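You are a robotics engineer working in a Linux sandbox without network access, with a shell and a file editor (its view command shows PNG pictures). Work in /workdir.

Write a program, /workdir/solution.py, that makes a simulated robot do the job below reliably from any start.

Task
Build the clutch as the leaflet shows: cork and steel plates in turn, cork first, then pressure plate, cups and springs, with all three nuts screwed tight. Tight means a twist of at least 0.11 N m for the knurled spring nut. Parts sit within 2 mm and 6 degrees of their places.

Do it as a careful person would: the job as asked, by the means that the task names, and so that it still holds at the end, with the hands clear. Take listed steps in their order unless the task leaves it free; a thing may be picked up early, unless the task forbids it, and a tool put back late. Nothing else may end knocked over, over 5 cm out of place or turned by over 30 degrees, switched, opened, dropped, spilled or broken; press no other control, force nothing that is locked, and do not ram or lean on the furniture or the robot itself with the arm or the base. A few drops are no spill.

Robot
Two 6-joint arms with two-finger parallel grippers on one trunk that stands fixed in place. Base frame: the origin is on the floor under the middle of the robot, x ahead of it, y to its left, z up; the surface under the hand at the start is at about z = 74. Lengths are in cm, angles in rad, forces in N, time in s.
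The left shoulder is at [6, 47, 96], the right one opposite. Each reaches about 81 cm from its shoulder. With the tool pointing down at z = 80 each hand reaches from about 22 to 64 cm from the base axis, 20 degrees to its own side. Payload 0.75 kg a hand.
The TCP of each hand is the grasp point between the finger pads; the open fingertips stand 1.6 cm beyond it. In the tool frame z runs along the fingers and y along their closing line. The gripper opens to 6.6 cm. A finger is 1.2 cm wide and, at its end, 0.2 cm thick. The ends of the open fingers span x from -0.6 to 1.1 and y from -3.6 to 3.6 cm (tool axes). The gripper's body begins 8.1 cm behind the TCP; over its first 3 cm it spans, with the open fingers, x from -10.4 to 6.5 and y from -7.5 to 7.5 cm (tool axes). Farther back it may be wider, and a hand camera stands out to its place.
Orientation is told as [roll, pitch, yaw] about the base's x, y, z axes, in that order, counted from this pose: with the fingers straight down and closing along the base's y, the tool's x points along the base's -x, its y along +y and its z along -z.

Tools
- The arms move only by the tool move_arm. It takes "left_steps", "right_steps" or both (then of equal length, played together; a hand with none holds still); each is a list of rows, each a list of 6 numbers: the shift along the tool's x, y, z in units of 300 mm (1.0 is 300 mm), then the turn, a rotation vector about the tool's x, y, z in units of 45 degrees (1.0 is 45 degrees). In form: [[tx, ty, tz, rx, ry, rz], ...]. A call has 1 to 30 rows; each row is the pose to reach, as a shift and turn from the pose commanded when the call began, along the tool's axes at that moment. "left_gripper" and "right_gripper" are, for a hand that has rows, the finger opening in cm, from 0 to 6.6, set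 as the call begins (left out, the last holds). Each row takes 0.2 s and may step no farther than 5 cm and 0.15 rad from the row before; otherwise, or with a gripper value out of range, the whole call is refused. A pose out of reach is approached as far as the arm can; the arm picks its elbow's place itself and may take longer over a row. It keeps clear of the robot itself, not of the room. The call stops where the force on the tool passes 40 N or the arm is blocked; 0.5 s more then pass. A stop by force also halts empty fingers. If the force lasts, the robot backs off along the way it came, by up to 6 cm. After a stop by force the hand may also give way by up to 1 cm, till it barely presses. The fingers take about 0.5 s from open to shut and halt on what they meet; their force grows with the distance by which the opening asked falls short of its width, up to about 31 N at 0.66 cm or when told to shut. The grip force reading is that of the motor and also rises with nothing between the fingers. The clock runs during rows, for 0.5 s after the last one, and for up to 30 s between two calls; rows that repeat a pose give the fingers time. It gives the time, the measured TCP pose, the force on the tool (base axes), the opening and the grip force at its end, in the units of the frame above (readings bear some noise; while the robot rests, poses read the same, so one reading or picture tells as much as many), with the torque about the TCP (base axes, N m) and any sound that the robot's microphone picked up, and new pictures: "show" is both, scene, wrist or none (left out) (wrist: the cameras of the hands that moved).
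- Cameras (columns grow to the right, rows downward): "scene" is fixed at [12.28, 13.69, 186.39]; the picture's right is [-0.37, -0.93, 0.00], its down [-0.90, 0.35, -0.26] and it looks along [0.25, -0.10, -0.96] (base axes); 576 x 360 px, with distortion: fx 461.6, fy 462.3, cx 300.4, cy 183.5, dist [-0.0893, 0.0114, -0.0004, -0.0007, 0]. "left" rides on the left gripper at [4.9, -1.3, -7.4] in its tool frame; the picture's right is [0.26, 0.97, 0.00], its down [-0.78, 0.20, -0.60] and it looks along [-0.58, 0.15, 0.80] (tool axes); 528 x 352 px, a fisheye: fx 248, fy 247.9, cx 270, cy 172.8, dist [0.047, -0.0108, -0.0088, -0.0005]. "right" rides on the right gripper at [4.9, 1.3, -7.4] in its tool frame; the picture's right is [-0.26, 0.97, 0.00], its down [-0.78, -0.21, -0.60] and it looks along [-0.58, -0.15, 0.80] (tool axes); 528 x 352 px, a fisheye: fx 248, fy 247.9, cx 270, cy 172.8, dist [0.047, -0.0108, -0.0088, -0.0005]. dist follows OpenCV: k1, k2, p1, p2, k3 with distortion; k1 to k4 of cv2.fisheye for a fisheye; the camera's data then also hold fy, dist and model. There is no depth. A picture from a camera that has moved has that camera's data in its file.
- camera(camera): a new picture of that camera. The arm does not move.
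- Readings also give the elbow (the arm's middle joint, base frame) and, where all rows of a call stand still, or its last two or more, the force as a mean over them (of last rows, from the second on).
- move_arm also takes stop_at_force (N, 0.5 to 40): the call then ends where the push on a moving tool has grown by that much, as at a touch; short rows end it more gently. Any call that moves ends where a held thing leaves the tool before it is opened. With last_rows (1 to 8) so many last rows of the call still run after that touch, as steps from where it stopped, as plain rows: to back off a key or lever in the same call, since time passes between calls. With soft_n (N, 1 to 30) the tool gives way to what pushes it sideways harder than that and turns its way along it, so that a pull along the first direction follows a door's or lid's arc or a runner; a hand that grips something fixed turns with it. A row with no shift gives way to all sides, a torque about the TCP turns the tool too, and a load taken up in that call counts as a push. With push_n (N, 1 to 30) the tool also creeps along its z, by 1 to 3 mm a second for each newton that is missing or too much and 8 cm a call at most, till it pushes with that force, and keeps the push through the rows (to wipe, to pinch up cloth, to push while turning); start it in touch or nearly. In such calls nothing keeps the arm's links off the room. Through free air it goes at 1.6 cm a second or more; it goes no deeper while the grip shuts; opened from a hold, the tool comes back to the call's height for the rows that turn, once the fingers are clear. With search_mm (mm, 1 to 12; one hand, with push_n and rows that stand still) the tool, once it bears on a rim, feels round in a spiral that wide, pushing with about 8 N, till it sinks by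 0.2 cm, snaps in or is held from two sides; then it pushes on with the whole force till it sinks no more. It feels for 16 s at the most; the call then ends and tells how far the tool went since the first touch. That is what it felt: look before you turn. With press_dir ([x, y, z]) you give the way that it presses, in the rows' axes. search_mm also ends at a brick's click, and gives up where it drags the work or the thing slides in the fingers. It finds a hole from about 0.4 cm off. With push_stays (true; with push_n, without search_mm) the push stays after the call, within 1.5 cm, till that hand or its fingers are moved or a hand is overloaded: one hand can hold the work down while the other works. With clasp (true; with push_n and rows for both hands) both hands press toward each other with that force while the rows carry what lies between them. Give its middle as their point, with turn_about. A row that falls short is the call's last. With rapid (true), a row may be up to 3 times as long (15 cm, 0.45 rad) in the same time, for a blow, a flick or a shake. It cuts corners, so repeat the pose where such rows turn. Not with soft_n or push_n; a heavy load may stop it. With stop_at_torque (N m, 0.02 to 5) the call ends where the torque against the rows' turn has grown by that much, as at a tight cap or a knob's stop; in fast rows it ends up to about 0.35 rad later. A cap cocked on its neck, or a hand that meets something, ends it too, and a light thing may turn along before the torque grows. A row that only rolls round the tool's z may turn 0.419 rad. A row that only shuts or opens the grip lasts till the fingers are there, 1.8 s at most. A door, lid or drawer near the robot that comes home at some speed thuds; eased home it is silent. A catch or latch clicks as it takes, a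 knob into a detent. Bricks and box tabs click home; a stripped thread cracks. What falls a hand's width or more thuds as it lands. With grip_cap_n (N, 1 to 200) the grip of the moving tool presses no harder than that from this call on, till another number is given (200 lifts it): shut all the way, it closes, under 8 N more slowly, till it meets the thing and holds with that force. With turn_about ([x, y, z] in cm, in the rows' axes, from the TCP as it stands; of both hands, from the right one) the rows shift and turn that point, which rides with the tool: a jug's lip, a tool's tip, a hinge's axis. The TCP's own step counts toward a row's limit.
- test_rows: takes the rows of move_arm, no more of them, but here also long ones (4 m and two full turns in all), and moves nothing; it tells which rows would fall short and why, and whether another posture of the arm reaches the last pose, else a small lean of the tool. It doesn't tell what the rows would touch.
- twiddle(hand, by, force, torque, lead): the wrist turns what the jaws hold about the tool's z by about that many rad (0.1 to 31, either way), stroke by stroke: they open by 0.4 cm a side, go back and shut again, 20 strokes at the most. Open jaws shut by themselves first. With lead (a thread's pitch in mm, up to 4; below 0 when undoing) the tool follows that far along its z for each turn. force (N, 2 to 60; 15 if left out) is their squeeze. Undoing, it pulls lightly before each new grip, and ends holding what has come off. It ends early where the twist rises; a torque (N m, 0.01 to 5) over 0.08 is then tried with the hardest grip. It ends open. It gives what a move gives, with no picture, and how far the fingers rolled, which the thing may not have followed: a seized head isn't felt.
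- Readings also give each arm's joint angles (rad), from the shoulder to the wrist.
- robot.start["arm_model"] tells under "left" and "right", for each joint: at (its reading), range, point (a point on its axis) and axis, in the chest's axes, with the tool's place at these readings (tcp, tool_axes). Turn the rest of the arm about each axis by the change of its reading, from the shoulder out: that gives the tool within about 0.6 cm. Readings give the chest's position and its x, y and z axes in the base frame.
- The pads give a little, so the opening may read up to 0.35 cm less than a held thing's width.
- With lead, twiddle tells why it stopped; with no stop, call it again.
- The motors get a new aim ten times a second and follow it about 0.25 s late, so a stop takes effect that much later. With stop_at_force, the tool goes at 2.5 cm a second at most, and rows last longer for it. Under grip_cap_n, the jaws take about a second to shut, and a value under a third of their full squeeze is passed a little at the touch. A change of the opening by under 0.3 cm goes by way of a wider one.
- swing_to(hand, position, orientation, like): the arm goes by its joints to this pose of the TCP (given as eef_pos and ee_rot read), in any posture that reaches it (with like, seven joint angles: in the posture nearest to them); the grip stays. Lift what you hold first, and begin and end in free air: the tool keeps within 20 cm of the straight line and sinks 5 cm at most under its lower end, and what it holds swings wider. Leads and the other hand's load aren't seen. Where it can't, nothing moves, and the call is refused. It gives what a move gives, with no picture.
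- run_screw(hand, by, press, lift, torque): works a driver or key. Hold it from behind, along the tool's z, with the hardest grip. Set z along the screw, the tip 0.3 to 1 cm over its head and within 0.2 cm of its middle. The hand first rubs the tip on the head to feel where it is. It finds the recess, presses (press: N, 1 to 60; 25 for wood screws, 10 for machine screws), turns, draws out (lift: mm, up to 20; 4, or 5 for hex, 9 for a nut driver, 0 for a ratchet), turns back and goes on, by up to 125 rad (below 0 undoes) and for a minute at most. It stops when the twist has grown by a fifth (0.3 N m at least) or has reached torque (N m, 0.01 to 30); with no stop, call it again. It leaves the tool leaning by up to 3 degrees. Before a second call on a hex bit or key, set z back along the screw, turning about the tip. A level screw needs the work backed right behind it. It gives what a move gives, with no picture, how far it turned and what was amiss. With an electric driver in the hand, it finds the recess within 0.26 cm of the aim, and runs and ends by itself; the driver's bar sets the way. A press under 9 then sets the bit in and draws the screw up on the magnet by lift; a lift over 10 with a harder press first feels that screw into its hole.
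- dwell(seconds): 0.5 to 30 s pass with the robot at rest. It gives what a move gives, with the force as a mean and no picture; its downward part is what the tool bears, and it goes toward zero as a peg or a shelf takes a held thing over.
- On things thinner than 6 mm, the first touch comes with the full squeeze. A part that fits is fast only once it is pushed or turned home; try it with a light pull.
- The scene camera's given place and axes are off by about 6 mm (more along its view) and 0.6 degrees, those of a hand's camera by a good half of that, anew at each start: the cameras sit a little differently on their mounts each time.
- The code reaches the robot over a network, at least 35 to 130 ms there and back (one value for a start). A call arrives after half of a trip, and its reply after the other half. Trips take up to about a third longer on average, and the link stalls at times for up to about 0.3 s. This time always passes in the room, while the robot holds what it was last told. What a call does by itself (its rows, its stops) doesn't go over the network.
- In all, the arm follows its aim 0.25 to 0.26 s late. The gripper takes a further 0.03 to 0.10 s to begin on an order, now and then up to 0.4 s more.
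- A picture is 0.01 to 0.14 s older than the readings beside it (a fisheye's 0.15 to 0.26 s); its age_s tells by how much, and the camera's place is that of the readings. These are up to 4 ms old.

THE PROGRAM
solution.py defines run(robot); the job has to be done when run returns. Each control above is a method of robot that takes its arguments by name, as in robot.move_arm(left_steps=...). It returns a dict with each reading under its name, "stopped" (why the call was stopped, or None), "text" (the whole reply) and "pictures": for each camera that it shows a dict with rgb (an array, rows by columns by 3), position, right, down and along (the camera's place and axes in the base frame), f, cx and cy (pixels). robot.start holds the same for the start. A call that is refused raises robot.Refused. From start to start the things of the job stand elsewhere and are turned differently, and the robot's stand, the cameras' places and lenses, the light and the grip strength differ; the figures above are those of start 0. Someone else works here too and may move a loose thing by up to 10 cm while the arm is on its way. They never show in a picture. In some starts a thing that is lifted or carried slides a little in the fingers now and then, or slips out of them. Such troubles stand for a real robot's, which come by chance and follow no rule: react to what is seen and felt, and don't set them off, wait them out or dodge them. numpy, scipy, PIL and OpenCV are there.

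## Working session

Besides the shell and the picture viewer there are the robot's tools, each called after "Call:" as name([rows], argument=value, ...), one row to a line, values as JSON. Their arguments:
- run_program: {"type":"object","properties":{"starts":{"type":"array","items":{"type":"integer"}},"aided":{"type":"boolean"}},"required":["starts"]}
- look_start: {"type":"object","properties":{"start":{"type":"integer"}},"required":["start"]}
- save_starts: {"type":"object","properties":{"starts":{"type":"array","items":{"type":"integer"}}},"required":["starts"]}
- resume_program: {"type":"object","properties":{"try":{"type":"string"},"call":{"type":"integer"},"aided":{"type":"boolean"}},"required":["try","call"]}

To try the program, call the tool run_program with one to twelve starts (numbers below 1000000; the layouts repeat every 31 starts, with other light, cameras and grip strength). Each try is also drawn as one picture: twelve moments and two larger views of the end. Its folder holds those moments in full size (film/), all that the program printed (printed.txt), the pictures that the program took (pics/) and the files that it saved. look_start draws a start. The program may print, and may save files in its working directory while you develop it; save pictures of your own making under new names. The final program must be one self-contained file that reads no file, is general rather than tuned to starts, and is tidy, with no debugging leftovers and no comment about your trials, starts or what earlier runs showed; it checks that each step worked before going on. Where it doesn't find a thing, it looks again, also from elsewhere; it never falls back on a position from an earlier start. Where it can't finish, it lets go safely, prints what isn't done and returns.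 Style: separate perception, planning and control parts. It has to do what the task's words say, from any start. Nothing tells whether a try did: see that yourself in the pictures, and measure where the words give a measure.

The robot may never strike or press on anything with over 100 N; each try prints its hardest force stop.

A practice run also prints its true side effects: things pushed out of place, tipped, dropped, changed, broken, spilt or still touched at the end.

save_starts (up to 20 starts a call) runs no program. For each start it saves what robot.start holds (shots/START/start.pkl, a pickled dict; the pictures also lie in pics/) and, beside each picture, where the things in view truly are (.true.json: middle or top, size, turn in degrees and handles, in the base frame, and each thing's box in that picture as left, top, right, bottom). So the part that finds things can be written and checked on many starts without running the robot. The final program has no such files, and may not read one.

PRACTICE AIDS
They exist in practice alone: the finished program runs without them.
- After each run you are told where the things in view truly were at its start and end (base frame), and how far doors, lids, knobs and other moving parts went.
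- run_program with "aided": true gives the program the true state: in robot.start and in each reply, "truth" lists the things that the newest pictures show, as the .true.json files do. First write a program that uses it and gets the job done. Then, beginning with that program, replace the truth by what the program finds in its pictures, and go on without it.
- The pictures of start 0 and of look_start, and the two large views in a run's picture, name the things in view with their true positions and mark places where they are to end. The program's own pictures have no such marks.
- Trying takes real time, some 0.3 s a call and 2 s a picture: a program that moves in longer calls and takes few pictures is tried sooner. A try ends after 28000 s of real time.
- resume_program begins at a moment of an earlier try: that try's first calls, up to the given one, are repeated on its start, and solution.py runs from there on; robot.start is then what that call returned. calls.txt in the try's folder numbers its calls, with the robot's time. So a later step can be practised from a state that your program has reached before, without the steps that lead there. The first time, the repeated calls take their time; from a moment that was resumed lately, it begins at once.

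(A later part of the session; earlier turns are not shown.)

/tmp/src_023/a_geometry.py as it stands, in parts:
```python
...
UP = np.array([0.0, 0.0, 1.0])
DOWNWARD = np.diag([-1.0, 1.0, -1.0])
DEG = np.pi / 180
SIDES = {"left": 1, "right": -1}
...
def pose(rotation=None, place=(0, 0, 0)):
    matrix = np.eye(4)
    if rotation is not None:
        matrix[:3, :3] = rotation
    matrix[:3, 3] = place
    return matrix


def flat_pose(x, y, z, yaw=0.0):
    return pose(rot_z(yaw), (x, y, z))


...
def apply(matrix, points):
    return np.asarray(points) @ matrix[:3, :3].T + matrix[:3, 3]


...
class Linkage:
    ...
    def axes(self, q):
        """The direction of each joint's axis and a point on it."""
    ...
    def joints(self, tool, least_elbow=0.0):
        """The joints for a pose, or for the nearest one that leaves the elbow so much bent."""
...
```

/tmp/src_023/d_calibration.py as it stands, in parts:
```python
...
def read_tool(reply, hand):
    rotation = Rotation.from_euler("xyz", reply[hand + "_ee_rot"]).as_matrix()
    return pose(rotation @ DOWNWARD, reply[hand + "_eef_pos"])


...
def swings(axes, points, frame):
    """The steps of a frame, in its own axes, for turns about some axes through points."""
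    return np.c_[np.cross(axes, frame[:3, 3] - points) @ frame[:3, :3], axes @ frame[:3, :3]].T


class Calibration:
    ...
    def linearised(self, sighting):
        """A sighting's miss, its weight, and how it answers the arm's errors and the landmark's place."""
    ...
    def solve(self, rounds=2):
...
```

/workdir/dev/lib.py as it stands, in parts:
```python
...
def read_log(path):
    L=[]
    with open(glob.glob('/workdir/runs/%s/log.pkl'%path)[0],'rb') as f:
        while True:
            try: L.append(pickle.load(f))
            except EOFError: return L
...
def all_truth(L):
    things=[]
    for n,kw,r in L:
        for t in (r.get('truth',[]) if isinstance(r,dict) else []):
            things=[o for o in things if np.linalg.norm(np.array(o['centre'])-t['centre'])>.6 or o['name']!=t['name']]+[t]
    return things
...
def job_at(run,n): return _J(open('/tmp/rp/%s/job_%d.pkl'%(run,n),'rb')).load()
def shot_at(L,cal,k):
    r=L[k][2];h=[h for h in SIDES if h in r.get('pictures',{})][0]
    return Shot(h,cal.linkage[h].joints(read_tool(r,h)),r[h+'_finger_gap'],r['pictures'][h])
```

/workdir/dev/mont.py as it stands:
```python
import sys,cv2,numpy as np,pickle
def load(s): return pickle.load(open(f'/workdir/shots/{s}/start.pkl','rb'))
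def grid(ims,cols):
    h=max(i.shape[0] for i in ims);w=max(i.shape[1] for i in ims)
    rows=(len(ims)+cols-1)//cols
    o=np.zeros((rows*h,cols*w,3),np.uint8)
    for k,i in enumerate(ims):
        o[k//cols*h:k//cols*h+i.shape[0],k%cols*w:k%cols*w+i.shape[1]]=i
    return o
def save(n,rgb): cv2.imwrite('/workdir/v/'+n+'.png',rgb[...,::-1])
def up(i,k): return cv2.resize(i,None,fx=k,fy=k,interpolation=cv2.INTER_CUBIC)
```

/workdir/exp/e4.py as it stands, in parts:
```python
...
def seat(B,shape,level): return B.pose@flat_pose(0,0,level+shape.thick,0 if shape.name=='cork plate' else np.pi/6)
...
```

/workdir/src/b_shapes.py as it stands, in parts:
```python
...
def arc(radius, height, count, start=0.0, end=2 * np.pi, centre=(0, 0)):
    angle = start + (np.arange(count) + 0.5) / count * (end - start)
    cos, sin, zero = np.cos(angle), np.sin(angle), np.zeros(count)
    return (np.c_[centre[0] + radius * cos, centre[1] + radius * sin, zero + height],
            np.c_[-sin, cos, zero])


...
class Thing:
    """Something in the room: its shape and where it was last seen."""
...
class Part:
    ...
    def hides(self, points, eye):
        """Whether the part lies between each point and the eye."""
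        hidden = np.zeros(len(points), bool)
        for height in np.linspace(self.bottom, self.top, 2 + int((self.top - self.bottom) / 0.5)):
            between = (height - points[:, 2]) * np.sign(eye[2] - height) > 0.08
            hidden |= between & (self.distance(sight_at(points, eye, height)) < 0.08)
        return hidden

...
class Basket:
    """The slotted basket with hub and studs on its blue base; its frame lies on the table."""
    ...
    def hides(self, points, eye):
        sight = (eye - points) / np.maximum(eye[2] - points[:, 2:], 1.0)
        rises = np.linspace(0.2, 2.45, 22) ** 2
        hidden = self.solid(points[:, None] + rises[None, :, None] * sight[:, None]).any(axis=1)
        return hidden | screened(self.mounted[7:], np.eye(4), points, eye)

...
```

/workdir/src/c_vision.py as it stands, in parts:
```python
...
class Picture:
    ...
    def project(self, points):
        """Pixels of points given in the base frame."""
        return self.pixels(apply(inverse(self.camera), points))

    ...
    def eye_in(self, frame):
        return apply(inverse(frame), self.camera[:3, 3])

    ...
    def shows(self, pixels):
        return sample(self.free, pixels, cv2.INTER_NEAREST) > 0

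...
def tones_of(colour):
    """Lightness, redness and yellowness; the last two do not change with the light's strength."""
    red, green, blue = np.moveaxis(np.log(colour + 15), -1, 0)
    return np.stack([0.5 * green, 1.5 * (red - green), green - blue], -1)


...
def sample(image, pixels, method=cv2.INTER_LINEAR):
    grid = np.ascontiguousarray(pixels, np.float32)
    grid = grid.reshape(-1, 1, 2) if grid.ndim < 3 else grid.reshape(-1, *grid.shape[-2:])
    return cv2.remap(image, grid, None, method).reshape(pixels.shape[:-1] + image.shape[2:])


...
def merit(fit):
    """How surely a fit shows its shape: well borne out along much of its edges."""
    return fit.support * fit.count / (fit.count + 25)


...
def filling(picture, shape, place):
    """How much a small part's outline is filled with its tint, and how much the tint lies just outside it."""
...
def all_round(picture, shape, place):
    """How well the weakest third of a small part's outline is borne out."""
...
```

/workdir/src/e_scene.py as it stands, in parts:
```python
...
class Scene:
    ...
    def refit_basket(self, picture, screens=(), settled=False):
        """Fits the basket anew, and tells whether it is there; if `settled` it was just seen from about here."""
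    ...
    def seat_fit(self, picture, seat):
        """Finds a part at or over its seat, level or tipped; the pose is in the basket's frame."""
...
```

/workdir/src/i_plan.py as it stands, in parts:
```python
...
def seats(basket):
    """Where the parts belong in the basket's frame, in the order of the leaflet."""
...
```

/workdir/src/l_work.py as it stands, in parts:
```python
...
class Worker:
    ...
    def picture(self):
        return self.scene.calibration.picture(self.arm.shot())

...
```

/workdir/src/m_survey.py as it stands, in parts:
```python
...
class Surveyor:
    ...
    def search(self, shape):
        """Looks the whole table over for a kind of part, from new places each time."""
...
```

```bash
cd /workdir/dev; cat ../src/d_calibration.py | sed -n 1,143p; sed -n 120,207p ../src/a_geometry.py
```

```text
# --------------------------------------------------------------------------
# Perception: how far the hands and their cameras truly are from the readings
# --------------------------------------------------------------------------

Sighting = namedtuple("Sighting", "hand joints landmark view covariance")
Shot = namedtuple("Shot", "hand joints gap data")


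def read_tool(reply, hand):
    rotation = Rotation.from_euler("xyz", reply[hand + "_ee_rot"]).as_matrix()
    return pose(rotation @ DOWNWARD, reply[hand + "_eef_pos"])


def read_camera(data):
    rotation = Rotation.from_matrix(np.c_[data["right"], data["down"], data["along"]])
    return pose(rotation.as_matrix(), data["position"])


def swings(axes, points, frame):
    """The steps of a frame, in its own axes, for turns about some axes through points."""
    return np.c_[np.cross(axes, frame[:3, 3] - points) @ frame[:3, :3], axes @ frame[:3, :3]].T


class Calibration:
    """Fits each arm's errors to its sightings of landmarks that stand on the table.

    An arm has six joint offsets, three sags under its weight and six errors of its camera's mount.
    """

    SAGGING = [1, 2, 4]
    SPREADS = np.r_[[3 * DEG] * 6, [0.5 * DEG] * 3, [0.3] * 3, [0.35 * DEG] * 3]
    JOINT_NOISE = 0.0015
    MOST_SIGHTINGS = 90

    def __init__(self, start):
        self.linkage, self.mount, self.errors, self.prior = {}, {}, {}, {}
        self.sightings = []
        for hand, side in SIDES.items():
            self.linkage[hand] = linkage = Linkage(start["arm_model"][hand], np.array(start["chest position"]))
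            self.mount[hand] = inverse(read_tool(start, hand)) @ read_camera(start["pictures"][hand])
            self.errors[hand] = np.zeros(15)
            information = np.diag(self.SPREADS ** -2)
            usual = pose(DOWNWARD, (42, 25 * side, 85))
            tip = swings(*linkage.axes(linkage.joints(usual)), usual)[:3] / 0.7
            information[:6, :6] += tip.T @ tip
            self.prior[hand] = information, np.zeros(15)

    def offsets(self, hand, joints):
        offsets = self.errors[hand][:6].copy()
        offsets[self.SAGGING] += self.errors[hand][6:9] * self.linkage[hand].levers(joints)
        return offsets

    def tool(self, hand, joints):
        """The true pose of a tool at these joint readings."""
        return self.linkage[hand].forward(joints + self.offsets(hand, joints))

    def lens(self, hand):
        """The camera's pose in its tool's frame."""
        return self.mount[hand] @ step_pose(self.errors[hand][9:])

    def joints(self, hand, tool, least_elbow=0.0):
        """The joint readings at which a tool truly has this pose."""
        true = self.linkage[hand].joints(tool, least_elbow)
        return true - self.offsets(hand, true - self.offsets(hand, true))

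    def picture(self, shot):
        """A shot as a picture at its true pose, with the fingers masked out."""
        tool = self.tool(shot.hand, shot.joints)
        picture = Picture(shot.data, tool @ self.lens(shot.hand))
        for hull in Fingertips(shot.gap).hulls():
            picture.hide(apply(tool, hull))
        return picture

    def learn_mount(self, shot):
        """Finds how the camera sits from the fingertips in its picture."""
        mount = self.mount[shot.hand]
        fit = find_fingertips(Picture(shot.data, mount), np.eye(4), shot.gap)
        if fit.support < 0.5:
            return False
        errors = step_between(mount, inverse(fit.pose) @ mount)
        answer = self.mount_answer(mount, np.eye(4))
        information = answer.T @ fit.information @ answer + np.diag(self.SPREADS[9:] ** -2)
        self.errors[shot.hand][9:] = self.prior[shot.hand][1][9:] = errors
        self.prior[shot.hand][0][9:, 9:] = information
        return True

    @staticmethod
    def mount_answer(camera, seen):
        axes = camera[:3, :3].T
        return np.c_[np.r_[(axes @ seen[:3, :3]).T, np.zeros((3, 3))], swings(axes, camera[:3, 3], seen)]

    def note(self, shot, picture, landmark, fit):
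        covariance = np.linalg.inv(fit.information + doubt(5, 5, 10, 10))
        view = inverse(picture.camera) @ fit.pose
        self.sightings.append(Sighting(shot.hand, shot.joints, landmark, view, covariance))
        if len(self.sightings) > self.MOST_SIGHTINGS:
            self.sightings.pop(self.most_redundant())

    def most_redundant(self):
        joints = np.array([sighting.joints for sighting in self.sightings])
        same = np.array([[a.landmark is b.landmark and a.hand == b.hand for a in self.sightings]
                         for b in self.sightings])
        distance = np.linalg.norm(joints[:, None] - joints[None], axis=2)
        return int(np.argmin(np.where(np.triu(same, 1), distance, np.inf).min(axis=1)))

    def linearised(self, sighting):
        """A sighting's miss, its weight, and how it answers the arm's errors and the landmark's place."""
        hand, joints, linkage = sighting.hand, sighting.joints, self.linkage[sighting.hand]
        true = joints + self.offsets(hand, joints)
        camera = linkage.forward(true) @ self.lens(hand)
        seen = camera @ sighting.view
        by_joints = swings(*linkage.axes(true), seen)
        by_arm = np.c_[by_joints, by_joints[:, self.SAGGING] * linkage.levers(joints),
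                       self.mount_answer(camera, seen)]
        by_landmark = -np.eye(6)[:, [0, 1, 5]]
        weight = np.linalg.inv(sighting.covariance + self.JOINT_NOISE ** 2 * by_joints @ by_joints.T
                               + np.linalg.inv(doubt(0.03, 0.04, 0.08, 0.08)))
        return step_between(seen, sighting.landmark.pose), weight, np.c_[by_arm, by_landmark]

    def solve(self, rounds=2):
        landmarks = list({id(sighting.landmark): sighting.landmark for sighting in self.sightings}.values())
        start = {hand: 15 * k for k, hand in enumerate(SIDES)}
        size = 30 + 3 * len(landmarks)
        for remaining in reversed(range(rounds)):
            information, pull = 1e-6 * np.eye(size), np.zeros(size)
            for hand, (prior, mean) in self.prior.items():
                span = slice(start[hand], start[hand] + 15)
                information[span, span] += prior
                pull[span] += prior @ (mean - self.errors[hand])
            for sighting in self.sightings:
                miss, weight, answer = self.linearised(sighting)
                weight = weight / (1 + miss @ weight @ miss / (20 * 3 ** remaining))
                columns = np.r_[start[sighting.hand] + np.arange(15),
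                                30 + 3 * landmarks.index(sighting.landmark) + np.arange(3)]
                information[np.ix_(columns, columns)] += answer.T @ weight @ answer
                pull[columns] += answer.T @ weight @ miss
            step = np.linalg.solve(information, pull)
            for hand in SIDES:
                self.errors[hand] += step[start[hand]:start[hand] + 15]
            for landmark, (x, y, yaw) in zip(landmarks, step[30:].reshape(-1, 3)):
                landmark.pose = landmark.pose @ flat_pose(x, y, 0, yaw)


    """Angle between a pose's z axis and the vertical."""
    return np.arccos(np.clip(matrix[2, 2], -1, 1))


def wrap(angle, period=2 * np.pi):
    return (angle + period / 2) % period - period / 2


def unit(vector):
    return vector / (np.linalg.norm(vector, axis=-1, keepdims=True) + 1e-12)


def apart(a, b):
    """Horizontal distance between two poses."""
    return np.hypot(*(a[:2, 3] - b[:2, 3]))


def heading(angle):
    return np.array([np.cos(angle), np.sin(angle), 0.0])


def box_distance(points, low, high):
    """Signed distance from points to an axis-aligned box."""
    excess = np.maximum(np.asarray(low) - points, points - np.asarray(high))
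    return np.linalg.norm(np.maximum(excess, 0), axis=-1) + np.minimum(excess.max(-1), 0)


def cylinder_distance(points, radius, low, high):
    """Signed distance from points to a cylinder about the z axis."""
    across = np.hypot(points[..., 0], points[..., 1]) - radius
    along = np.maximum(low - points[..., 2], points[..., 2] - high)
    outside = np.hypot(np.maximum(across, 0), np.maximum(along, 0))
    return outside + np.minimum(np.maximum(across, along), 0)


class Linkage:
    """Kinematics of one arm.

    Its joints are heading, shoulder (from upright), elbow (from straight),
    forearm roll, wrist pitch and wrist roll.
    """

    def __init__(self, model, chest):
        points = np.array(model["point"])
        self.shoulder = points[1] + chest
        self.upper = np.linalg.norm(points[3] - points[1])
        self.fore = np.linalg.norm(points[5] - points[3])
        self.hand = np.linalg.norm(model["tcp"] - points[5])

    def forward(self, q):
        upper = rot_z(q[0]) @ rot_y(q[1])
        fore = upper @ rot_y(q[2])
        hand = fore @ rot_z(q[3]) @ rot_y(q[4]) @ rot_z(q[5])
        reach = self.upper * upper[:, 2] + self.fore * fore[:, 2] + self.hand * hand[:, 2]
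        return pose(hand, self.shoulder + reach)

    def axes(self, q):
        """The direction of each joint's axis and a point on it."""
        turns, frame = [], np.eye(3)
        for angle, about in zip(q, (rot_z, rot_y, rot_y, rot_z, rot_y, rot_z)):
            frame = frame @ about(angle)
            turns.append(frame)
        elbow = self.shoulder + self.upper * turns[1][:, 2]
        wrist = elbow + self.fore * turns[2][:, 2]
        return (np.array([frame[:, k] for frame, k in zip(turns, (2, 1, 1, 2, 1, 2))]),
                np.array([self.shoulder, self.shoulder, elbow, wrist, wrist, wrist]))

    def joints(self, tool, least_elbow=0.0):
        """The joints for a pose, or for the nearest one that leaves the elbow so much bent."""
        wrist = tool[:3, 3] - self.hand * tool[:3, 2] - self.shoulder
        cosine = (wrist @ wrist - self.upper ** 2 - self.fore ** 2) / (2 * self.upper * self.fore)
        elbow = np.arccos(np.clip(cosine, -1, np.cos(least_elbow)))
        shoulder = np.arctan2(np.hypot(wrist[0], wrist[1]), wrist[2]) - np.arctan2(
            self.fore * np.sin(elbow), self.upper + self.fore * np.cos(elbow))
        bearing = np.arctan2(wrist[1], wrist[0])
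        hand = (rot_z(bearing) @ rot_y(shoulder + elbow)).T @ tool[:3, :3]
        return np.array([bearing, shoulder, elbow, np.arctan2(hand[1, 2], hand[0, 2]),
                         np.arccos(np.clip(hand[2, 2], -1, 1)),
                         np.arctan2(hand[2, 1], -hand[2, 0])])

    def levers(self, q):
        """How far the hand lies out from the shoulder, the elbow and the wrist, in arm lengths."""
        hand = 0.4 * self.hand * (np.sin(q[1] + q[2]) * np.cos(q[4])
                                  + np.cos(q[1] + q[2]) * np.sin(q[4]) * np.cos(q[3]))
        fore = hand + self.fore * np.sin(q[1] + q[2])
        return np.array([fore + self.upper * np.sin(q[1]), fore, hand]) / (self.upper + self.fore)
```

```bash
cd /workdir/dev; python3 - <<'E'
from lib import *
L=read_log('024_start69');S=L[0][2]
for k,v in S['arm_model']['right'].items(): print(k,np.round(v,3).tolist())
cal=job_at('024_start69',383).scene.calibration
print(cal.linkage['right'].joints(read_tool(S,'right')),S['right_joint angles'],cal.errors)
print([l for l in L[5][2]['text'].split('\n') if 'allow' in l])
for r in ('024_start83',613),('024_start62',690): print(job_at(*r).scene.calibration.errors)
E
grep -h "PROBE" ../runs/02[2-3]*/notes.txt | head -5 | cut -c1-600
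```

```text
at [0.913, 0.325, 0.0, 1.349, 0.001, 1.49, 0.909]
range [[-3.054, 3.054], [-1.815, 1.222], [0.0, 0.0], [0.035, 3.107], [-3.054, 3.054], [-1.833, 2.199], [-3.054, 3.054]]
point [[6.0, -47.0, -4.8], [6.0, -47.0, 0.0], [6.0, -47.0, 0.0], [15.3, -34.97, 26.53], [27.47, -19.23, 24.48], [33.56, -11.36, 23.45], [33.41, -11.53, 12.98]]
axis [[0.0, 0.0, 1.0], [-0.791, 0.612, 0.0], [0.0, 0.0, 0.0], [-0.791, 0.612, 0.0], [0.608, 0.787, -0.103], [-0.791, 0.612, 0.001], [-0.014, -0.016, -1.0]]
[253] PROBE 10 77 0 0 left hand would fall short: row 18, 19, 20, 21, 22, 23, 24, 25, 26, 27, 28, 29, 30 (row 18: the arm would meet the robot's body; short by 1.3 cm and 0.0 rad; no clear posture reaches the last pose from here)
[253] PROBE 10 77 1.5707963267948966 0 left hand would fall short: row 18, 19, 20, 21, 22, 23, 24, 25, 26, 27, 28, 29, 30 (row 18: the arm would meet the robot's body; short by 1.1 cm and 0.0 rad; no clear posture reaches the last pose from here)
[253] PROBE 10 77 -1.8 0 left hand would fall short: row 17, 18, 19, 20, 21, 22, 23, 24, 25, 26, 27, 28, 29, 30 (row 17: the arm would meet the robot's body; short by 0.5 cm and 0.0 rad; no clear posture reaches the last pose from here)
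[253] PROBE -10 77 -0.5 0 left hand would fall short: row 1, 2, 3, 4, 5, 6, 7, 8, 9, 10, 17, 18, 19, 20, 21, 22, 23, 24, 25, 26, 27, 28, 29, 30 (row 1: joint 2 at its end (1 is at the shoulder); short by 4.8 cm and 0.035 rad; no clear posture reaches the last pose from here)
[253] PROBE -10 79 -0.4 0.6 left hand would fall short: row 11, 12, 13, 14, 15, 16, 17, 18, 19, 20, 21, 22, 23, 24, 25, 26, 27, 28, 29, 30 (row 11: the arm would meet the robot's body; short by 1.2 cm and 0.0 rad; no clear posture reaches the last pose from here)Traceback (most recent call last):
  File "<stdin>", line 3, in <module>
    return _wrapfunc(a, 'round', decimals=decimals, out=out)
    return _wrapit(obj, method, *args, **kwds)
    result = getattr(arr, method)(*args, **kwds)
numpy._core._exceptions._UFuncOutputCastingError: Cannot cast ufunc 'multiply' output from dtype('float64') to dtype('bool') with casting rule 'same_kind'
```

```bash
cd /workdir/dev; python3 - <<'E'
from lib import *
L=read_log('024_start69');S=L[0][2]
print({k:v for k,v in S['arm_model']['right'].items() if k not in('at','range','point','axis')})
cal=job_at('024_start69',383).scene.calibration
print(cal.linkage['right'].joints(read_tool(S,'right')).round(3),S['right_joint angles']);print({h:(e[:9]/DEG).round(1) for h,e in cal.errors.items()})
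print([l for l in L[5][2]['text'].split('\n') if 'allow' in l])
for r in ('024_start83',613),('024_start62',690): print({h:(e[:9]/DEG).round(1) for h,e in job_at(*r).scene.calibration.errors.items()})
E
```

```text
{'slides': [False, False, False, False, False, False, False], 'tcp': [33.28, -11.68, 3.48], 'tool_axes': [[-0.9999, -0.0029, 0.0136], [-0.0031, 0.9999, -0.0163], [-0.0136, -0.0163, -0.9998]]}
[0.91 0.52 1.15 0.   1.49 0.91] [0.913, 0.325, 0.0, 1.349, 0.002, 1.489, 0.909]
{'left': array([-0.6,  0.2, -0.3,  2.7, -2. , -0.4, -0.2,  0. ,  0.2]), 'right': array([ 0.6,  0.6, -0.7, -0.8, -2.9,  1.1, -0.2, -0.3, -0.1])}
["left joints allow a turn about the tool's z of: [4.712, -1.396]"]
{'left': array([ 0.3, -0.1,  0.3, -0.6,  0.1,  0.6, -0.2,  0. ,  0. ]), 'right': array([-0.1, -0.4,  0.4,  0.2,  0.6, -4.3,  0.1,  0.1, -0.1])}
{'left': array([ 0.2,  0.2, -0.3, -1.2, -1. ,  0.5, -0.3, -0.1,  0. ]), 'right': array([-0.2, -0.3,  0.1, -0.5, -0.1,  2.5,  0.3, -0. ,  0. ])}
```

```bash
cd /workdir; grep -h -B2 "SETBACK the .* is not where" runs/02[1-4]*/notes.txt | grep -v basket | grep "sight\|there" | cut -c1-150 | paste - - | sed 's/yaw [-0-9.]* //' | cut -c1-220| grep -v "plate.*plate"; echo; grep -h -A1 "sight nut\|sight spring" runs/024*/notes.txt | grep there | awk '{print $(NF-1),$NF,$(NF-3)}' | sort -k2 -n | head -12 | tr '\n' ';'; echo;  grep -h -A1 "sight nut\|sight spring" runs/024*/notes.txt | grep there | awk '{print $(NF-1),$NF,$(NF-3)}' | sort -k1 -n | head -22 | tr '\n' ';'; echo;  grep -h -B1 "SETBACK the .*plate is not where" runs/02[1-4]*/notes.txt | grep sight | cut -c1-170
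```

```text
[57] sight spring cup [37.9  29.11 75.01] lean 0.2 0.06 68 [ 0.99 -1.05 -0.05] ('TRUE', [38.1, 22.9, 75.0], -153.0, 0)	[57]    there spring cup 0.06 0.03 0.53
[166] sight spring cup [66.78  9.38 74.9 ] lean 0.2 0.09 80 [-0.11 -0.41 -0.2 ] ('TRUE', [74.9, 10.9, 75.0], 10.0, 0)	[166]    there spring cup 0.09 0.05 0.08
[531] sight nut [59.06 -7.05 74.8 ] lean 0.1 0.23 98 [-0.05  0.02  0.02] ('TRUE', [45.9, -0.8, 74.7], 176.0, 90)	[531]    there nut 0.23 0.08 0.74
[536] sight nut [59.23 -7.56 74.72] lean 89.9 0.31 66 [-0.06  0.03 -0.01] ('TRUE', [45.9, -0.8, 74.7], 176.0, 90)	[536]    there nut 0.31 0.15 0.55
[227] sight pressure plate [ 58.   -22.16  74.46] lean 2.0 0.11 127 [-1.27  1.07  0.06] ('TRUE', [51.5, -25.2, 74.8], -82.0, 0)	[294] sight spring cup [30.98  8.16 74.9 ] yaw -14.9 lean 82.3 0.30 86 [-0.68 -0.32 -0.06] (
[294]    there spring cup 0.30 0.23 0.95	[334] sight spring [54.76 -3.05 76.84] lean 0.4 0.68 100 [-0.02  0.04 -0.04] ('TRUE', [54.5, -2.6, 76.9], -139.0, 0)
[334]    there spring 0.68 0.58 0.40	[370] sight spring [62.15 26.5  74.56] lean 90.0 0.54 100 [-0.02  0.02  0.06] ('TRUE', [61.7, 26.9, 74.6], 76.0, 90)
[370]    there spring 0.54 0.32 0.47	[375] sight spring [62.18 26.54 74.56] lean 90.0 0.51 100 [0.05 0.04 0.02] ('TRUE', [61.7, 26.9, 74.6], 76.0, 90)
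[375]    there spring 0.51 0.27 0.45	

0.58 0.40 spring;0.27 0.45 spring;0.32 0.47 spring;0.15 0.55 nut;0.15 0.55 spring;0.46 0.58 cup;0.17 0.61 spring;0.55 0.61 spring;0.44 0.65 nut;0.52 0.65 spring;0.51 0.66 cup;0.53 0.67 spring;
0.08 0.74 nut;0.15 0.55 nut;0.15 0.55 spring;0.15 0.71 nut;0.17 0.61 spring;0.17 0.76 nut;0.21 0.93 spring;0.22 0.80 spring;0.23 0.95 cup;0.24 0.72 nut;0.24 0.86 spring;0.26 0.86 nut;0.26 0.96 nut;0.27 0.45 spring;0.27 0.70 nut;0.28 0.90 cup;0.29 0.70 nut;0.29 0.72 nut;0.29 0.81 spring;0.29 0.90 spring;0.30 0.75 spring;0.31 0.72 nut;
[81] sight steel plate [30.86  1.97 75.58] yaw 166.6 lean 7.2 0.43 204 [-0.07  0.04 -0.02] ('TRUE', [30.7, 2.1, 75.4], -105.0, 15)
[138] sight pressure plate [ 33.64 -14.08  76.47] yaw 29.7 lean 1.8 0.13 131 [-1.29 -0.92 -0.17] ('TRUE', [28.6, -11.9, 76.1], 154.0, 16)
[182] sight steel plate [33.67  7.57 75.66] yaw 151.4 lean 8.5 0.37 225 [-0.04  0.01  0.06] ('TRUE', [33.6, 7.2, 75.3], 0.0, 15)
[204] sight pressure plate [ 46.98 -23.11  76.35] yaw -55.0 lean 9.2 0.08 135 [0.29 0.7  0.07] ('TRUE', [38.7, -13.8, 76.2], -15.0, 180)
[146] sight steel plate [ 36.43 -18.1   76.87] yaw 4.2 lean 3.6 0.42 219 [-0.19  0.26  0.39] ('TRUE', [36.7, -18.4, 76.8], -85.0, 9)
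[166] sight steel plate [33.81  0.88 76.29] yaw 150.5 lean 4.2 0.40 222 [ 0.02 -0.01 -0.02] ('TRUE', [33.8, 0.8, 76.3], -120.0, 4)
[170] sight steel plate [33.77  0.91 76.23] yaw -29.4 lean 4.0 0.41 239 [ 0.01  0.06 -0.02] ('TRUE', [33.8, 0.8, 76.3], -120.0, 4)
[286] sight pressure plate [ 40.15 -47.06  74.34] yaw 1.3 lean 1.1 0.08 142 [-1.16  0.87  0.05] ('TRUE', [36.6, -47.3, 74.8], 151.0, 0)
[180] sight cork plate [63.46 15.74 76.34] yaw -120.1 lean 1.9 0.10 261 [-0.2  -0.76 -0.26] ('TRUE', [55.6, -0.5, 78.3], -33.0, 0)
[227] sight pressure plate [ 58.   -22.16  74.46] yaw 9.4 lean 2.0 0.11 127 [-1.27  1.07  0.06] ('TRUE', [51.5, -25.2, 74.8], -82.0, 0)
```

```bash
cd /workdir/dev; cat > v6.py <<'E'
from lib import *
import copy
for run,n in (('024_start69',383),('024_start83',613),('024_start62',99),('024_start65',141),('024_start66',83),('024_start79',89),('024_start86',147),('024_start92',93)):
    L=read_log(run)[:30];tr=[t for t in all_truth(L) if 'basket' in t['name']][0];out=[]
    for sig in (.7,.35,.2):
        cal=job_at(run,n).scene.calibration
        for hand,side in SIDES.items():
            lk=cal.linkage[hand];usual=pose(DOWNWARD,(42,25*side,85));tip=swings(*lk.axes(lk.joints(usual)),usual)[:3]
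            cal.prior[hand][0][:6,:6]+=tip.T@tip*(sig**-2-.7**-2)
        cal.solve(2)
        B=[s.landmark for s in cal.sightings if s.landmark.shape.name=='clutch basket'][0]
        chi=np.mean([min((lambda m,w,a:m@w@m)(*cal.linearised(s)),30) for s in cal.sightings])
        out.append('%s chi %.2f'%((B.pose[:2,3]-tr['centre'][:2]).round(2),chi))
    print(run,len(cal.sightings),' | '.join(out))
E
python3 v6.py
```

```text
024_start69 30 [0.89 0.31] chi 3.65 | [0.8  0.22] chi 3.79 | [0.68 0.11] chi 4.22
024_start83 27 [-0.18 -0.07] chi 2.54 | [-0.17 -0.04] chi 2.55 | [-0.15 -0.01] chi 2.56
024_start62 35 [ 0.41 -0.3 ] chi 4.23 | [ 0.4  -0.28] chi 4.24 | [ 0.39 -0.25] chi 4.28
024_start65 30 [-0.06 -0.72] chi 3.61 | [-0.07 -0.69] chi 3.64 | [-0.08 -0.62] chi 3.77
024_start66 28 [ 0.56 -0.39] chi 2.35 | [ 0.54 -0.38] chi 2.37 | [ 0.49 -0.34] chi 2.46
024_start79 33 [ 0.45 -0.61] chi 4.75 | [ 0.42 -0.57] chi 4.79 | [ 0.37 -0.49] chi 4.92
024_start86 34 [-0.32  0.13] chi 4.37 | [-0.31  0.1 ] chi 4.39 | [-0.3   0.03] chi 4.48
024_start92 25 [ 0.05 -0.44] chi 2.14 | [ 0.05 -0.43] chi 2.15 | [ 0.03 -0.41] chi 2.19
```

```bash
cd /workdir/dev; cat > v7.py <<'E'
from lib import *
import re
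def events(run,n):
    j=job_at(run,n);sc=j.scene;L=read_log(run);S=seats(Basket());k=-1;B=None
    for l in open('/workdir/runs/%s/notes.txt'%run):
        m=re.match(r'\[(\d+)\] (.*)',l)
        if not m: continue
        c,t=int(m[1]),m[2]
        if t.startswith('SEAT'): k+=1
        if t.startswith('  basket'):
            x=re.search(r'\[([^\]]*)\] yaw (-?[\d.]+)',t);B=flat_pose(*map(float,x[1].split()),float(x[2])*DEG)
        isnut=t.startswith('  back') and k>=14 and last!=k
        if t.startswith('LAID') or isnut:
            last=k
            sc.basket.shape.mounted=[Thing(s.shape,s.pose) for s in S[:k]];sc.basket.pose=B
            pic=sc.calibration.picture(shot_at(L,sc.calibration,c));sc.refit_basket(pic,[Thing(S[k].shape,B@S[k].pose)])
            yield sc,pic,S,k,c
def ring_tone(sc,pic,seat):
    P=np.concatenate([arc(r,seat.pose[2,3],72)[0] for r in (4.1,4.4,4.7)]);eye=pic.eye_in(sc.basket.pose)
    u=pic.project(apply(sc.basket.pose,P));ok=pic.shows(u)&~sc.basket.shape.hides(P+.3*UP,eye)
    t=tones_of(sample(pic.colour,u[ok]));return np.r_[np.percentile(t[:,1],(25,50,75)),np.median(t[:,2]),ok.sum()]
if __name__=='__main__':
  for run,n in [x.split(':') for x in sys.argv[1:]]:
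    for sc,pic,S,k,c in events('024_start'+run,int(n)):
        s=S[k]
        if k<8: print(run,c,s.shape.name[:5],ring_tone(sc,pic,s),'merit here %.2f next %.2f'%(merit(sc.seat_fit(pic,s)),merit(sc.seat_fit(pic,S[k+1])) if k<7 else 0))
        else:
            out=[]
            for q in S[k:k+1]+[q for q in S[k+1:k+2] if q.shape.name==s.shape.name]:
                f=sc.seat_fit(pic,q);T=sc.basket.pose@f.pose;out.append('z %.1f merit %.2f fill %.2f round %.2f'%(f.pose[2,3]-q.pose[2,3],merit(f),filling(pic,q.shape,T)[0],all_round(pic,q.shape,T)))
            print(run,c,s.shape.name[-6:],' | ABSENT '.join(out))
E
python3 v7.py 62:690 69:383 66:83 92:93 > /tmp/a.txt & python3 v7.py 65:760 83:613 86:147 > /tmp/b.txt; wait; cat /tmp/a.txt /tmp/b.txt | sort -s -k3,3 | cut -c1-130
```

```text
62 57 cork  [  0.16   0.4    0.48   0.21 158.  ] merit here 0.57 next 0.36
62 144 cork  [  0.16   0.46   0.51   0.27 162.  ] merit here 0.59 next 0.42
62 195 cork  [  0.27   0.48   0.52   0.26 162.  ] merit here 0.53 next 0.42
62 249 cork  [  0.3    0.48   0.53   0.27 162.  ] merit here 0.60 next 0.33
69 56 cork  [  0.11   0.34   0.44   0.2  161.  ] merit here 0.53 next 0.39
69 131 cork  [  0.19   0.38   0.47   0.23 174.  ] merit here 0.58 next 0.42
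69 180 cork  [  0.18   0.43   0.49   0.26 169.  ] merit here 0.57 next 0.40
69 233 cork  [  0.19   0.36   0.4    0.3  181.  ] merit here 0.58 next 0.34
66 54 cork  [  0.17   0.4    0.5    0.21 166.  ] merit here 0.50 next 0.38
66 119 cork  [  0.26   0.46   0.51   0.25 175.  ] merit here 0.50 next 0.49
66 174 cork  [  0.27   0.47   0.51   0.27 168.  ] merit here 0.52 next 0.45
66 233 cork  [  0.31   0.46   0.49   0.29 169.  ] merit here 0.53 next 0.31
92 59 cork  [  0.3    0.45   0.54   0.26 157.  ] merit here 0.54 next 0.35
92 120 cork  [  0.32   0.49   0.57   0.29 170.  ] merit here 0.51 next 0.40
92 175 cork  [  0.36   0.51   0.59   0.33 163.  ] merit here 0.51 next 0.44
92 225 cork  [  0.36   0.51   0.58   0.35 164.  ] merit here 0.54 next 0.37
65 65 cork  [  0.14   0.44   0.55   0.27 198.  ] merit here 0.54 next 0.37
65 128 cork  [  0.22   0.51   0.58   0.3  196.  ] merit here 0.60 next 0.42
65 173 cork  [  0.29   0.56   0.59   0.34 179.  ] merit here 0.59 next 0.39
65 284 cork  [  0.35   0.55   0.58   0.38 159.  ] merit here 0.57 next 0.32
83 61 cork  [  0.09   0.37   0.49   0.18 163.  ] merit here 0.52 next 0.37
83 114 cork  [  0.16   0.4    0.51   0.19 176.  ] merit here 0.56 next 0.45
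83 177 cork  [  0.24   0.49   0.53   0.26 170.  ] merit here 0.59 next 0.45
83 225 cork  [  0.26   0.43   0.52   0.22 170.  ] merit here 0.56 next 0.30
86 58 cork  [  0.21   0.37   0.44   0.2  162.  ] merit here 0.56 next 0.43
86 111 cork  [  0.2    0.42   0.49   0.24 161.  ] merit here 0.58 next 0.44
86 181 cork  [  0.27   0.45   0.5    0.25 167.  ] merit here 0.58 next 0.42
86 242 cork  [  0.28   0.48   0.51   0.28 160.  ] merit here 0.57 next 0.39
62 285 ng cup z 0.2 merit 0.46 fill 0.88 round 0.42 | ABSENT z 0.9 merit 0.19 fill 0.84 round 0.18
62 304 ng cup z 0.2 merit 0.52 fill 0.88 round 0.54 | ABSENT z 0.8 merit 0.09 fill 0.00 round 0.20
62 333 ng cup z 0.3 merit 0.50 fill 0.81 round 0.45
69 287 ng cup z 0.3 merit 0.51 fill 0.86 round 0.49 | ABSENT z 0.8 merit 0.15 fill 0.51 round 0.11
69 304 ng cup z 0.1 merit 0.46 fill 0.71 round 0.46 | ABSENT z 1.8 merit 0.15 fill 0.49 round 0.06
69 336 ng cup z -0.0 merit 0.30 fill 0.56 round 0.14
66 319 ng cup z 0.2 merit 0.51 fill 0.88 round 0.51 | ABSENT z 0.5 merit 0.14 fill 0.54 round 0.10
66 338 ng cup z 0.1 merit 0.46 fill 0.81 round 0.40 | ABSENT z 1.3 merit 0.20 fill 0.60 round 0.20
66 354 ng cup z 0.0 merit 0.48 fill 0.69 round 0.46
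92 275 ng cup z 0.1 merit 0.50 fill 0.90 round 0.51 | ABSENT z 2.8 merit 0.23 fill 0.48 round 0.13
92 293 ng cup z -0.0 merit 0.50 fill 0.90 round 0.53 | ABSENT z 0.4 merit 0.14 fill 0.53 round 0.18
92 315 ng cup z 0.2 merit 0.53 fill 0.87 round 0.56
65 323 ng cup z 0.0 merit 0.44 fill 0.81 round 0.41 | ABSENT z -0.1 merit 0.15 fill 0.87 round 0.16
65 347 ng cup z 0.2 merit 0.49 fill 0.78 round 0.43 | ABSENT z -0.1 merit 0.17 fill 0.32 round 0.06
65 377 ng cup z 0.0 merit 0.46 fill 0.65 round 0.43
83 277 ng cup z 0.2 merit 0.54 fill 0.88 round 0.54 | ABSENT z 2.1 merit 0.16 fill 0.57 round 0.07
83 297 ng cup z 0.3 merit 0.53 fill 0.88 round 0.56 | ABSENT z 0.5 merit 0.15 fill 0.61 round 0.09
83 318 ng cup z 0.1 merit 0.49 fill 0.88 round 0.47
86 282 ng cup z 0.1 merit 0.40 fill 0.88 round 0.39 | ABSENT z 1.2 merit 0.28 fill 0.77 round 0.30
86 301 ng cup z 0.2 merit 0.46 fill 0.87 round 0.47 | ABSENT z 0.0 merit 0.15 fill 0.25 round 0.26
86 321 ng cup z 0.2 merit 0.51 fill 0.87 round 0.52
62 414 nut z -0.2 merit 0.40 fill 0.76 round 0.43 | ABSENT z -0.0 merit 0.00 fill 0.00 round 0.00
62 589 nut z -0.0 merit 0.40 fill 0.79 round 0.36 | ABSENT z -0.5 merit 0.20 fill 0.00 round 0.13
66 438 nut z -0.0 merit 0.39 fill 0.72 round 0.39 | ABSENT z 0.9 merit 0.16 fill 0.00 round 0.09
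66 556 nut z -0.2 merit 0.38 fill 0.60 round 0.38 | ABSENT z 2.4 merit 0.15 fill 0.18 round 0.12
66 667 nut z -0.1 merit 0.41 fill 0.67 round 0.39
92 433 nut z 0.0 merit 0.42 fill 0.61 round 0.43 | ABSENT z 2.4 merit 0.13 fill 0.37 round 0.13
92 553 nut z -0.1 merit 0.41 fill 0.77 round 0.39 | ABSENT z 3.5 merit 0.11 fill 0.01 round 0.06
92 767 nut z -0.1 merit 0.43 fill 0.69 round 0.47
65 449 nut z -0.1 merit 0.43 fill 0.86 round 0.30 | ABSENT z -0.0 merit 0.13 fill 0.01 round 0.05
65 622 nut z -0.2 merit 0.41 fill 0.89 round 0.44 | ABSENT z -0.5 merit 0.39 fill 0.01 round 0.37
65 904 nut z 3.6 merit 0.13 fill 0.00 round 0.10
83 397 nut z -0.1 merit 0.34 fill 0.63 round 0.39 | ABSENT z 4.1 merit 0.10 fill 0.18 round 0.04
83 517 nut z -0.1 merit 0.39 fill 0.76 round 0.34 | ABSENT z 4.1 merit 0.11 fill 0.09 round 0.08
86 431 nut z -0.2 merit 0.37 fill 0.65 round 0.43 | ABSENT z 2.7 merit 0.13 fill 0.21 round 0.13
86 570 nut z -0.1 merit 0.42 fill 0.74 round 0.43 | ABSENT z 0.4 merit 0.12 fill 0.00 round 0.05
86 712 nut z -0.1 merit 0.43 fill 0.55 round 0.46
62 266 press [  1.11   1.19   1.25   0.06 159.  ] merit here 0.52 next 0.00
69 267 press [  1.19   1.26   1.29   0.08 184.  ] merit here 0.44 next 0.00
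66 296 press [  1.08   1.26   1.3    0.06 169.  ] merit here 0.56 next 0.00
66 297 press [  1.31   1.33   1.38   0.06 216.  ] merit here 0.56 next 0.00
92 256 press [  1.26   1.37   1.42   0.13 164.  ] merit here 0.50 next 0.00
65 304 press [  1.19   1.24   1.37   0.09 164.  ] merit here 0.43 next 0.00
65 305 press [  1.16   1.2    1.26   0.09 216.  ] merit here 0.58 next 0.00
83 260 press [  1.27   1.33   1.4    0.07 196.  ] merit here 0.52 next 0.00
86 261 press [  1.3    1.33   1.37   0.06 157.  ] merit here 0.53 next 0.00
86 262 press [  1.31   1.32   1.34   0.06 216.  ] merit here 0.61 next 0.00
62 351 spring z 0.2 merit 0.26 fill 0.65 round 0.12 | ABSENT z 2.2 merit 0.29 fill 0.17 round 0.33
62 374 spring z 0.9 merit 0.37 fill 0.60 round 0.30 | ABSENT z 0.3 merit 0.19 fill 0.19 round 0.11
62 375 spring z 0.6 merit 0.25 fill 0.52 round 0.05 | ABSENT z 0.8 merit 0.20 fill 0.08 round 0.04
62 395 spring z 0.1 merit 0.27 fill 0.59 round 0.09
69 358 spring z 0.4 merit 0.31 fill 0.68 round 0.25 | ABSENT z 1.8 merit 0.13 fill 0.20 round 0.02
69 383 spring z -0.1 merit 0.26 fill 0.57 round 0.02 | ABSENT z -0.4 merit 0.09 fill 0.16 round 0.05
66 373 spring z 0.5 merit 0.26 fill 0.63 round 0.23 | ABSENT z -0.1 merit 0.14 fill 0.19 round 0.05
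66 400 spring z 0.3 merit 0.26 fill 0.64 round 0.18 | ABSENT z 0.6 merit 0.21 fill 0.24 round 0.11
66 420 spring z -0.0 merit 0.23 fill 0.63 round 0.07
92 332 spring z 0.1 merit 0.26 fill 0.51 round 0.16 | ABSENT z 0.5 merit 0.16 fill 0.09 round 0.19
92 360 spring z 0.8 merit 0.35 fill 0.24 round 0.28 | ABSENT z 1.7 merit 0.22 fill 0.10 round 0.14
92 361 spring z 1.7 merit 0.24 fill 0.35 round 0.21 | ABSENT z 1.7 merit 0.20 fill 0.03 round 0.12
92 368 spring z -0.0 merit 0.35 fill 0.56 round 0.28 | ABSENT z 0.7 merit 0.20 fill 0.08 round 0.15
92 406 spring z 3.8 merit 0.21 fill 0.02 round 0.06
92 407 spring z 0.5 merit 0.31 fill 0.58 round 0.22
65 396 spring z 0.0 merit 0.22 fill 0.52 round 0.00 | ABSENT z 0.2 merit 0.20 fill 0.09 round 0.15
65 413 spring z -0.1 merit 0.29 fill 0.54 round 0.10 | ABSENT z 1.1 merit 0.18 fill 0.09 round 0.21
65 431 spring z 0.1 merit 0.24 fill 0.49 round 0.06
83 337 spring z 0.4 merit 0.34 fill 0.64 round 0.34 | ABSENT z 1.6 merit 0.26 fill 0.22 round 0.24
83 356 spring z 0.1 merit 0.23 fill 0.60 round 0.07 | ABSENT z -0.1 merit 0.15 fill 0.18 round 0.04
83 375 spring z 2.0 merit 0.38 fill 0.59 round 0.33
83 376 spring z 0.4 merit 0.25 fill 0.62 round 0.15
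86 340 spring z 0.3 merit 0.33 fill 0.68 round 0.37 | ABSENT z 2.1 merit 0.35 fill 0.28 round 0.30
86 357 spring z 0.5 merit 0.33 fill 0.68 round 0.29 | ABSENT z 0.7 merit 0.24 fill 0.26 round 0.18
86 394 spring z 0.5 merit 0.32 fill 0.67 round 0.29
62 103 steel [ -0.01  -0.     0.02  -0.01 159.  ] merit here 0.66 next 0.24
62 104 steel [ -0.01  -0.     0.02  -0.01 216.  ] merit here 0.72 next 0.21
62 111 steel [-0.01  0.    0.04 -0.   96.  ] merit here 0.69 next 0.28
62 112 steel [ -0.     0.     0.01  -0.01 216.  ] merit here 0.68 next 0.27
62 118 steel [ -0.02  -0.01   0.    -0.02 129.  ] merit here 0.49 next 0.23
62 119 steel [ -0.02  -0.01  -0.    -0.02 216.  ] merit here 0.64 next 0.31
62 126 steel [ -0.04  -0.03  -0.02  -0.03 104.  ] merit here 0.58 next 0.27
62 179 steel [ -0.03  -0.02   0.02  -0.02 161.  ] merit here 0.60 next 0.29
62 233 steel [ -0.03  -0.02   0.01  -0.02 155.  ] merit here 0.63 next 0.30
69 112 steel [ -0.06  -0.05  -0.03   0.02 202.  ] merit here 0.48 next 0.21
69 163 steel [ -0.06  -0.05  -0.04   0.01 216.  ] merit here 0.53 next 0.21
69 215 steel [ -0.06  -0.04  -0.03   0.01 216.  ] merit here 0.57 next 0.20
66 87 steel [  0.     0.     0.01   0.01 169.  ] merit here 0.52 next 0.27
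66 88 steel [ -0.01  -0.     0.01   0.   216.  ] merit here 0.53 next 0.22
66 95 steel [ -0.02  -0.01  -0.    -0.01 167.  ] merit here 0.47 next 0.25
66 96 steel [ -0.02  -0.01  -0.    -0.   216.  ] merit here 0.45 next 0.22
66 103 steel [-0.  0.  0. -0. 96.] merit here 0.39 next 0.19
66 157 steel [ -0.02  -0.01  -0.    -0.   169.  ] merit here 0.39 next 0.24
66 158 steel [ -0.02  -0.01  -0.01  -0.01 216.  ] merit here 0.56 next 0.22
66 218 steel [ -0.01  -0.    -0.    -0.   170.  ] merit here 0.54 next 0.24
92 97 steel [  0.07   0.08   0.1    0.09 171.  ] merit here 0.59 next 0.23
92 98 steel [  0.06   0.07   0.08   0.08 216.  ] merit here 0.58 next 0.24
92 105 steel [  0.05   0.06   0.07   0.07 119.  ] merit here 0.48 next 0.26
92 155 steel [  0.05   0.06   0.07   0.07 164.  ] merit here 0.43 next 0.23
92 156 steel [  0.05   0.05   0.06   0.06 216.  ] merit here 0.54 next 0.26
92 208 steel [  0.05   0.06   0.09   0.07 168.  ] merit here 0.59 next 0.24
65 109 steel [ -0.04  -0.03  -0.01   0.04 181.  ] merit here 0.49 next 0.17
65 145 steel [ -0.01   0.     0.01   0.06 216.  ] merit here 0.55 next 0.20
65 146 steel [ -0.01  -0.     0.01   0.05 216.  ] merit here 0.56 next 0.20
65 154 steel [  0.03   0.04   0.04   0.08 177.  ] merit here 0.60 next 0.26
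65 192 steel [ -0.03  -0.03  -0.01   0.04 216.  ] merit here 0.59 next 0.19
83 97 steel [ -0.02  -0.02  -0.01  -0.01 174.  ] merit here 0.57 next 0.30
83 148 steel [ -0.02  -0.01  -0.01  -0.   169.  ] merit here 0.53 next 0.24
83 210 steel [ -0.02  -0.01  -0.     0.   163.  ] merit here 0.56 next 0.18
86 94 steel [ -0.05  -0.04  -0.03  -0.02 169.  ] merit here 0.57 next 0.30
86 151 steel [ -0.03  -0.02  -0.01   0.   166.  ] merit here 0.66 next 0.25
86 152 steel [ -0.04  -0.03  -0.03  -0.01 216.  ] merit here 0.65 next 0.30
86 159 steel [ -0.04  -0.04  -0.03  -0.01 169.  ] merit here 0.51 next 0.25
86 160 steel [ -0.03  -0.03  -0.01  -0.   216.  ] merit here 0.56 next 0.31
86 223 steel [ -0.03  -0.03  -0.02  -0.   164.  ] merit here 0.58 next 0.26
```

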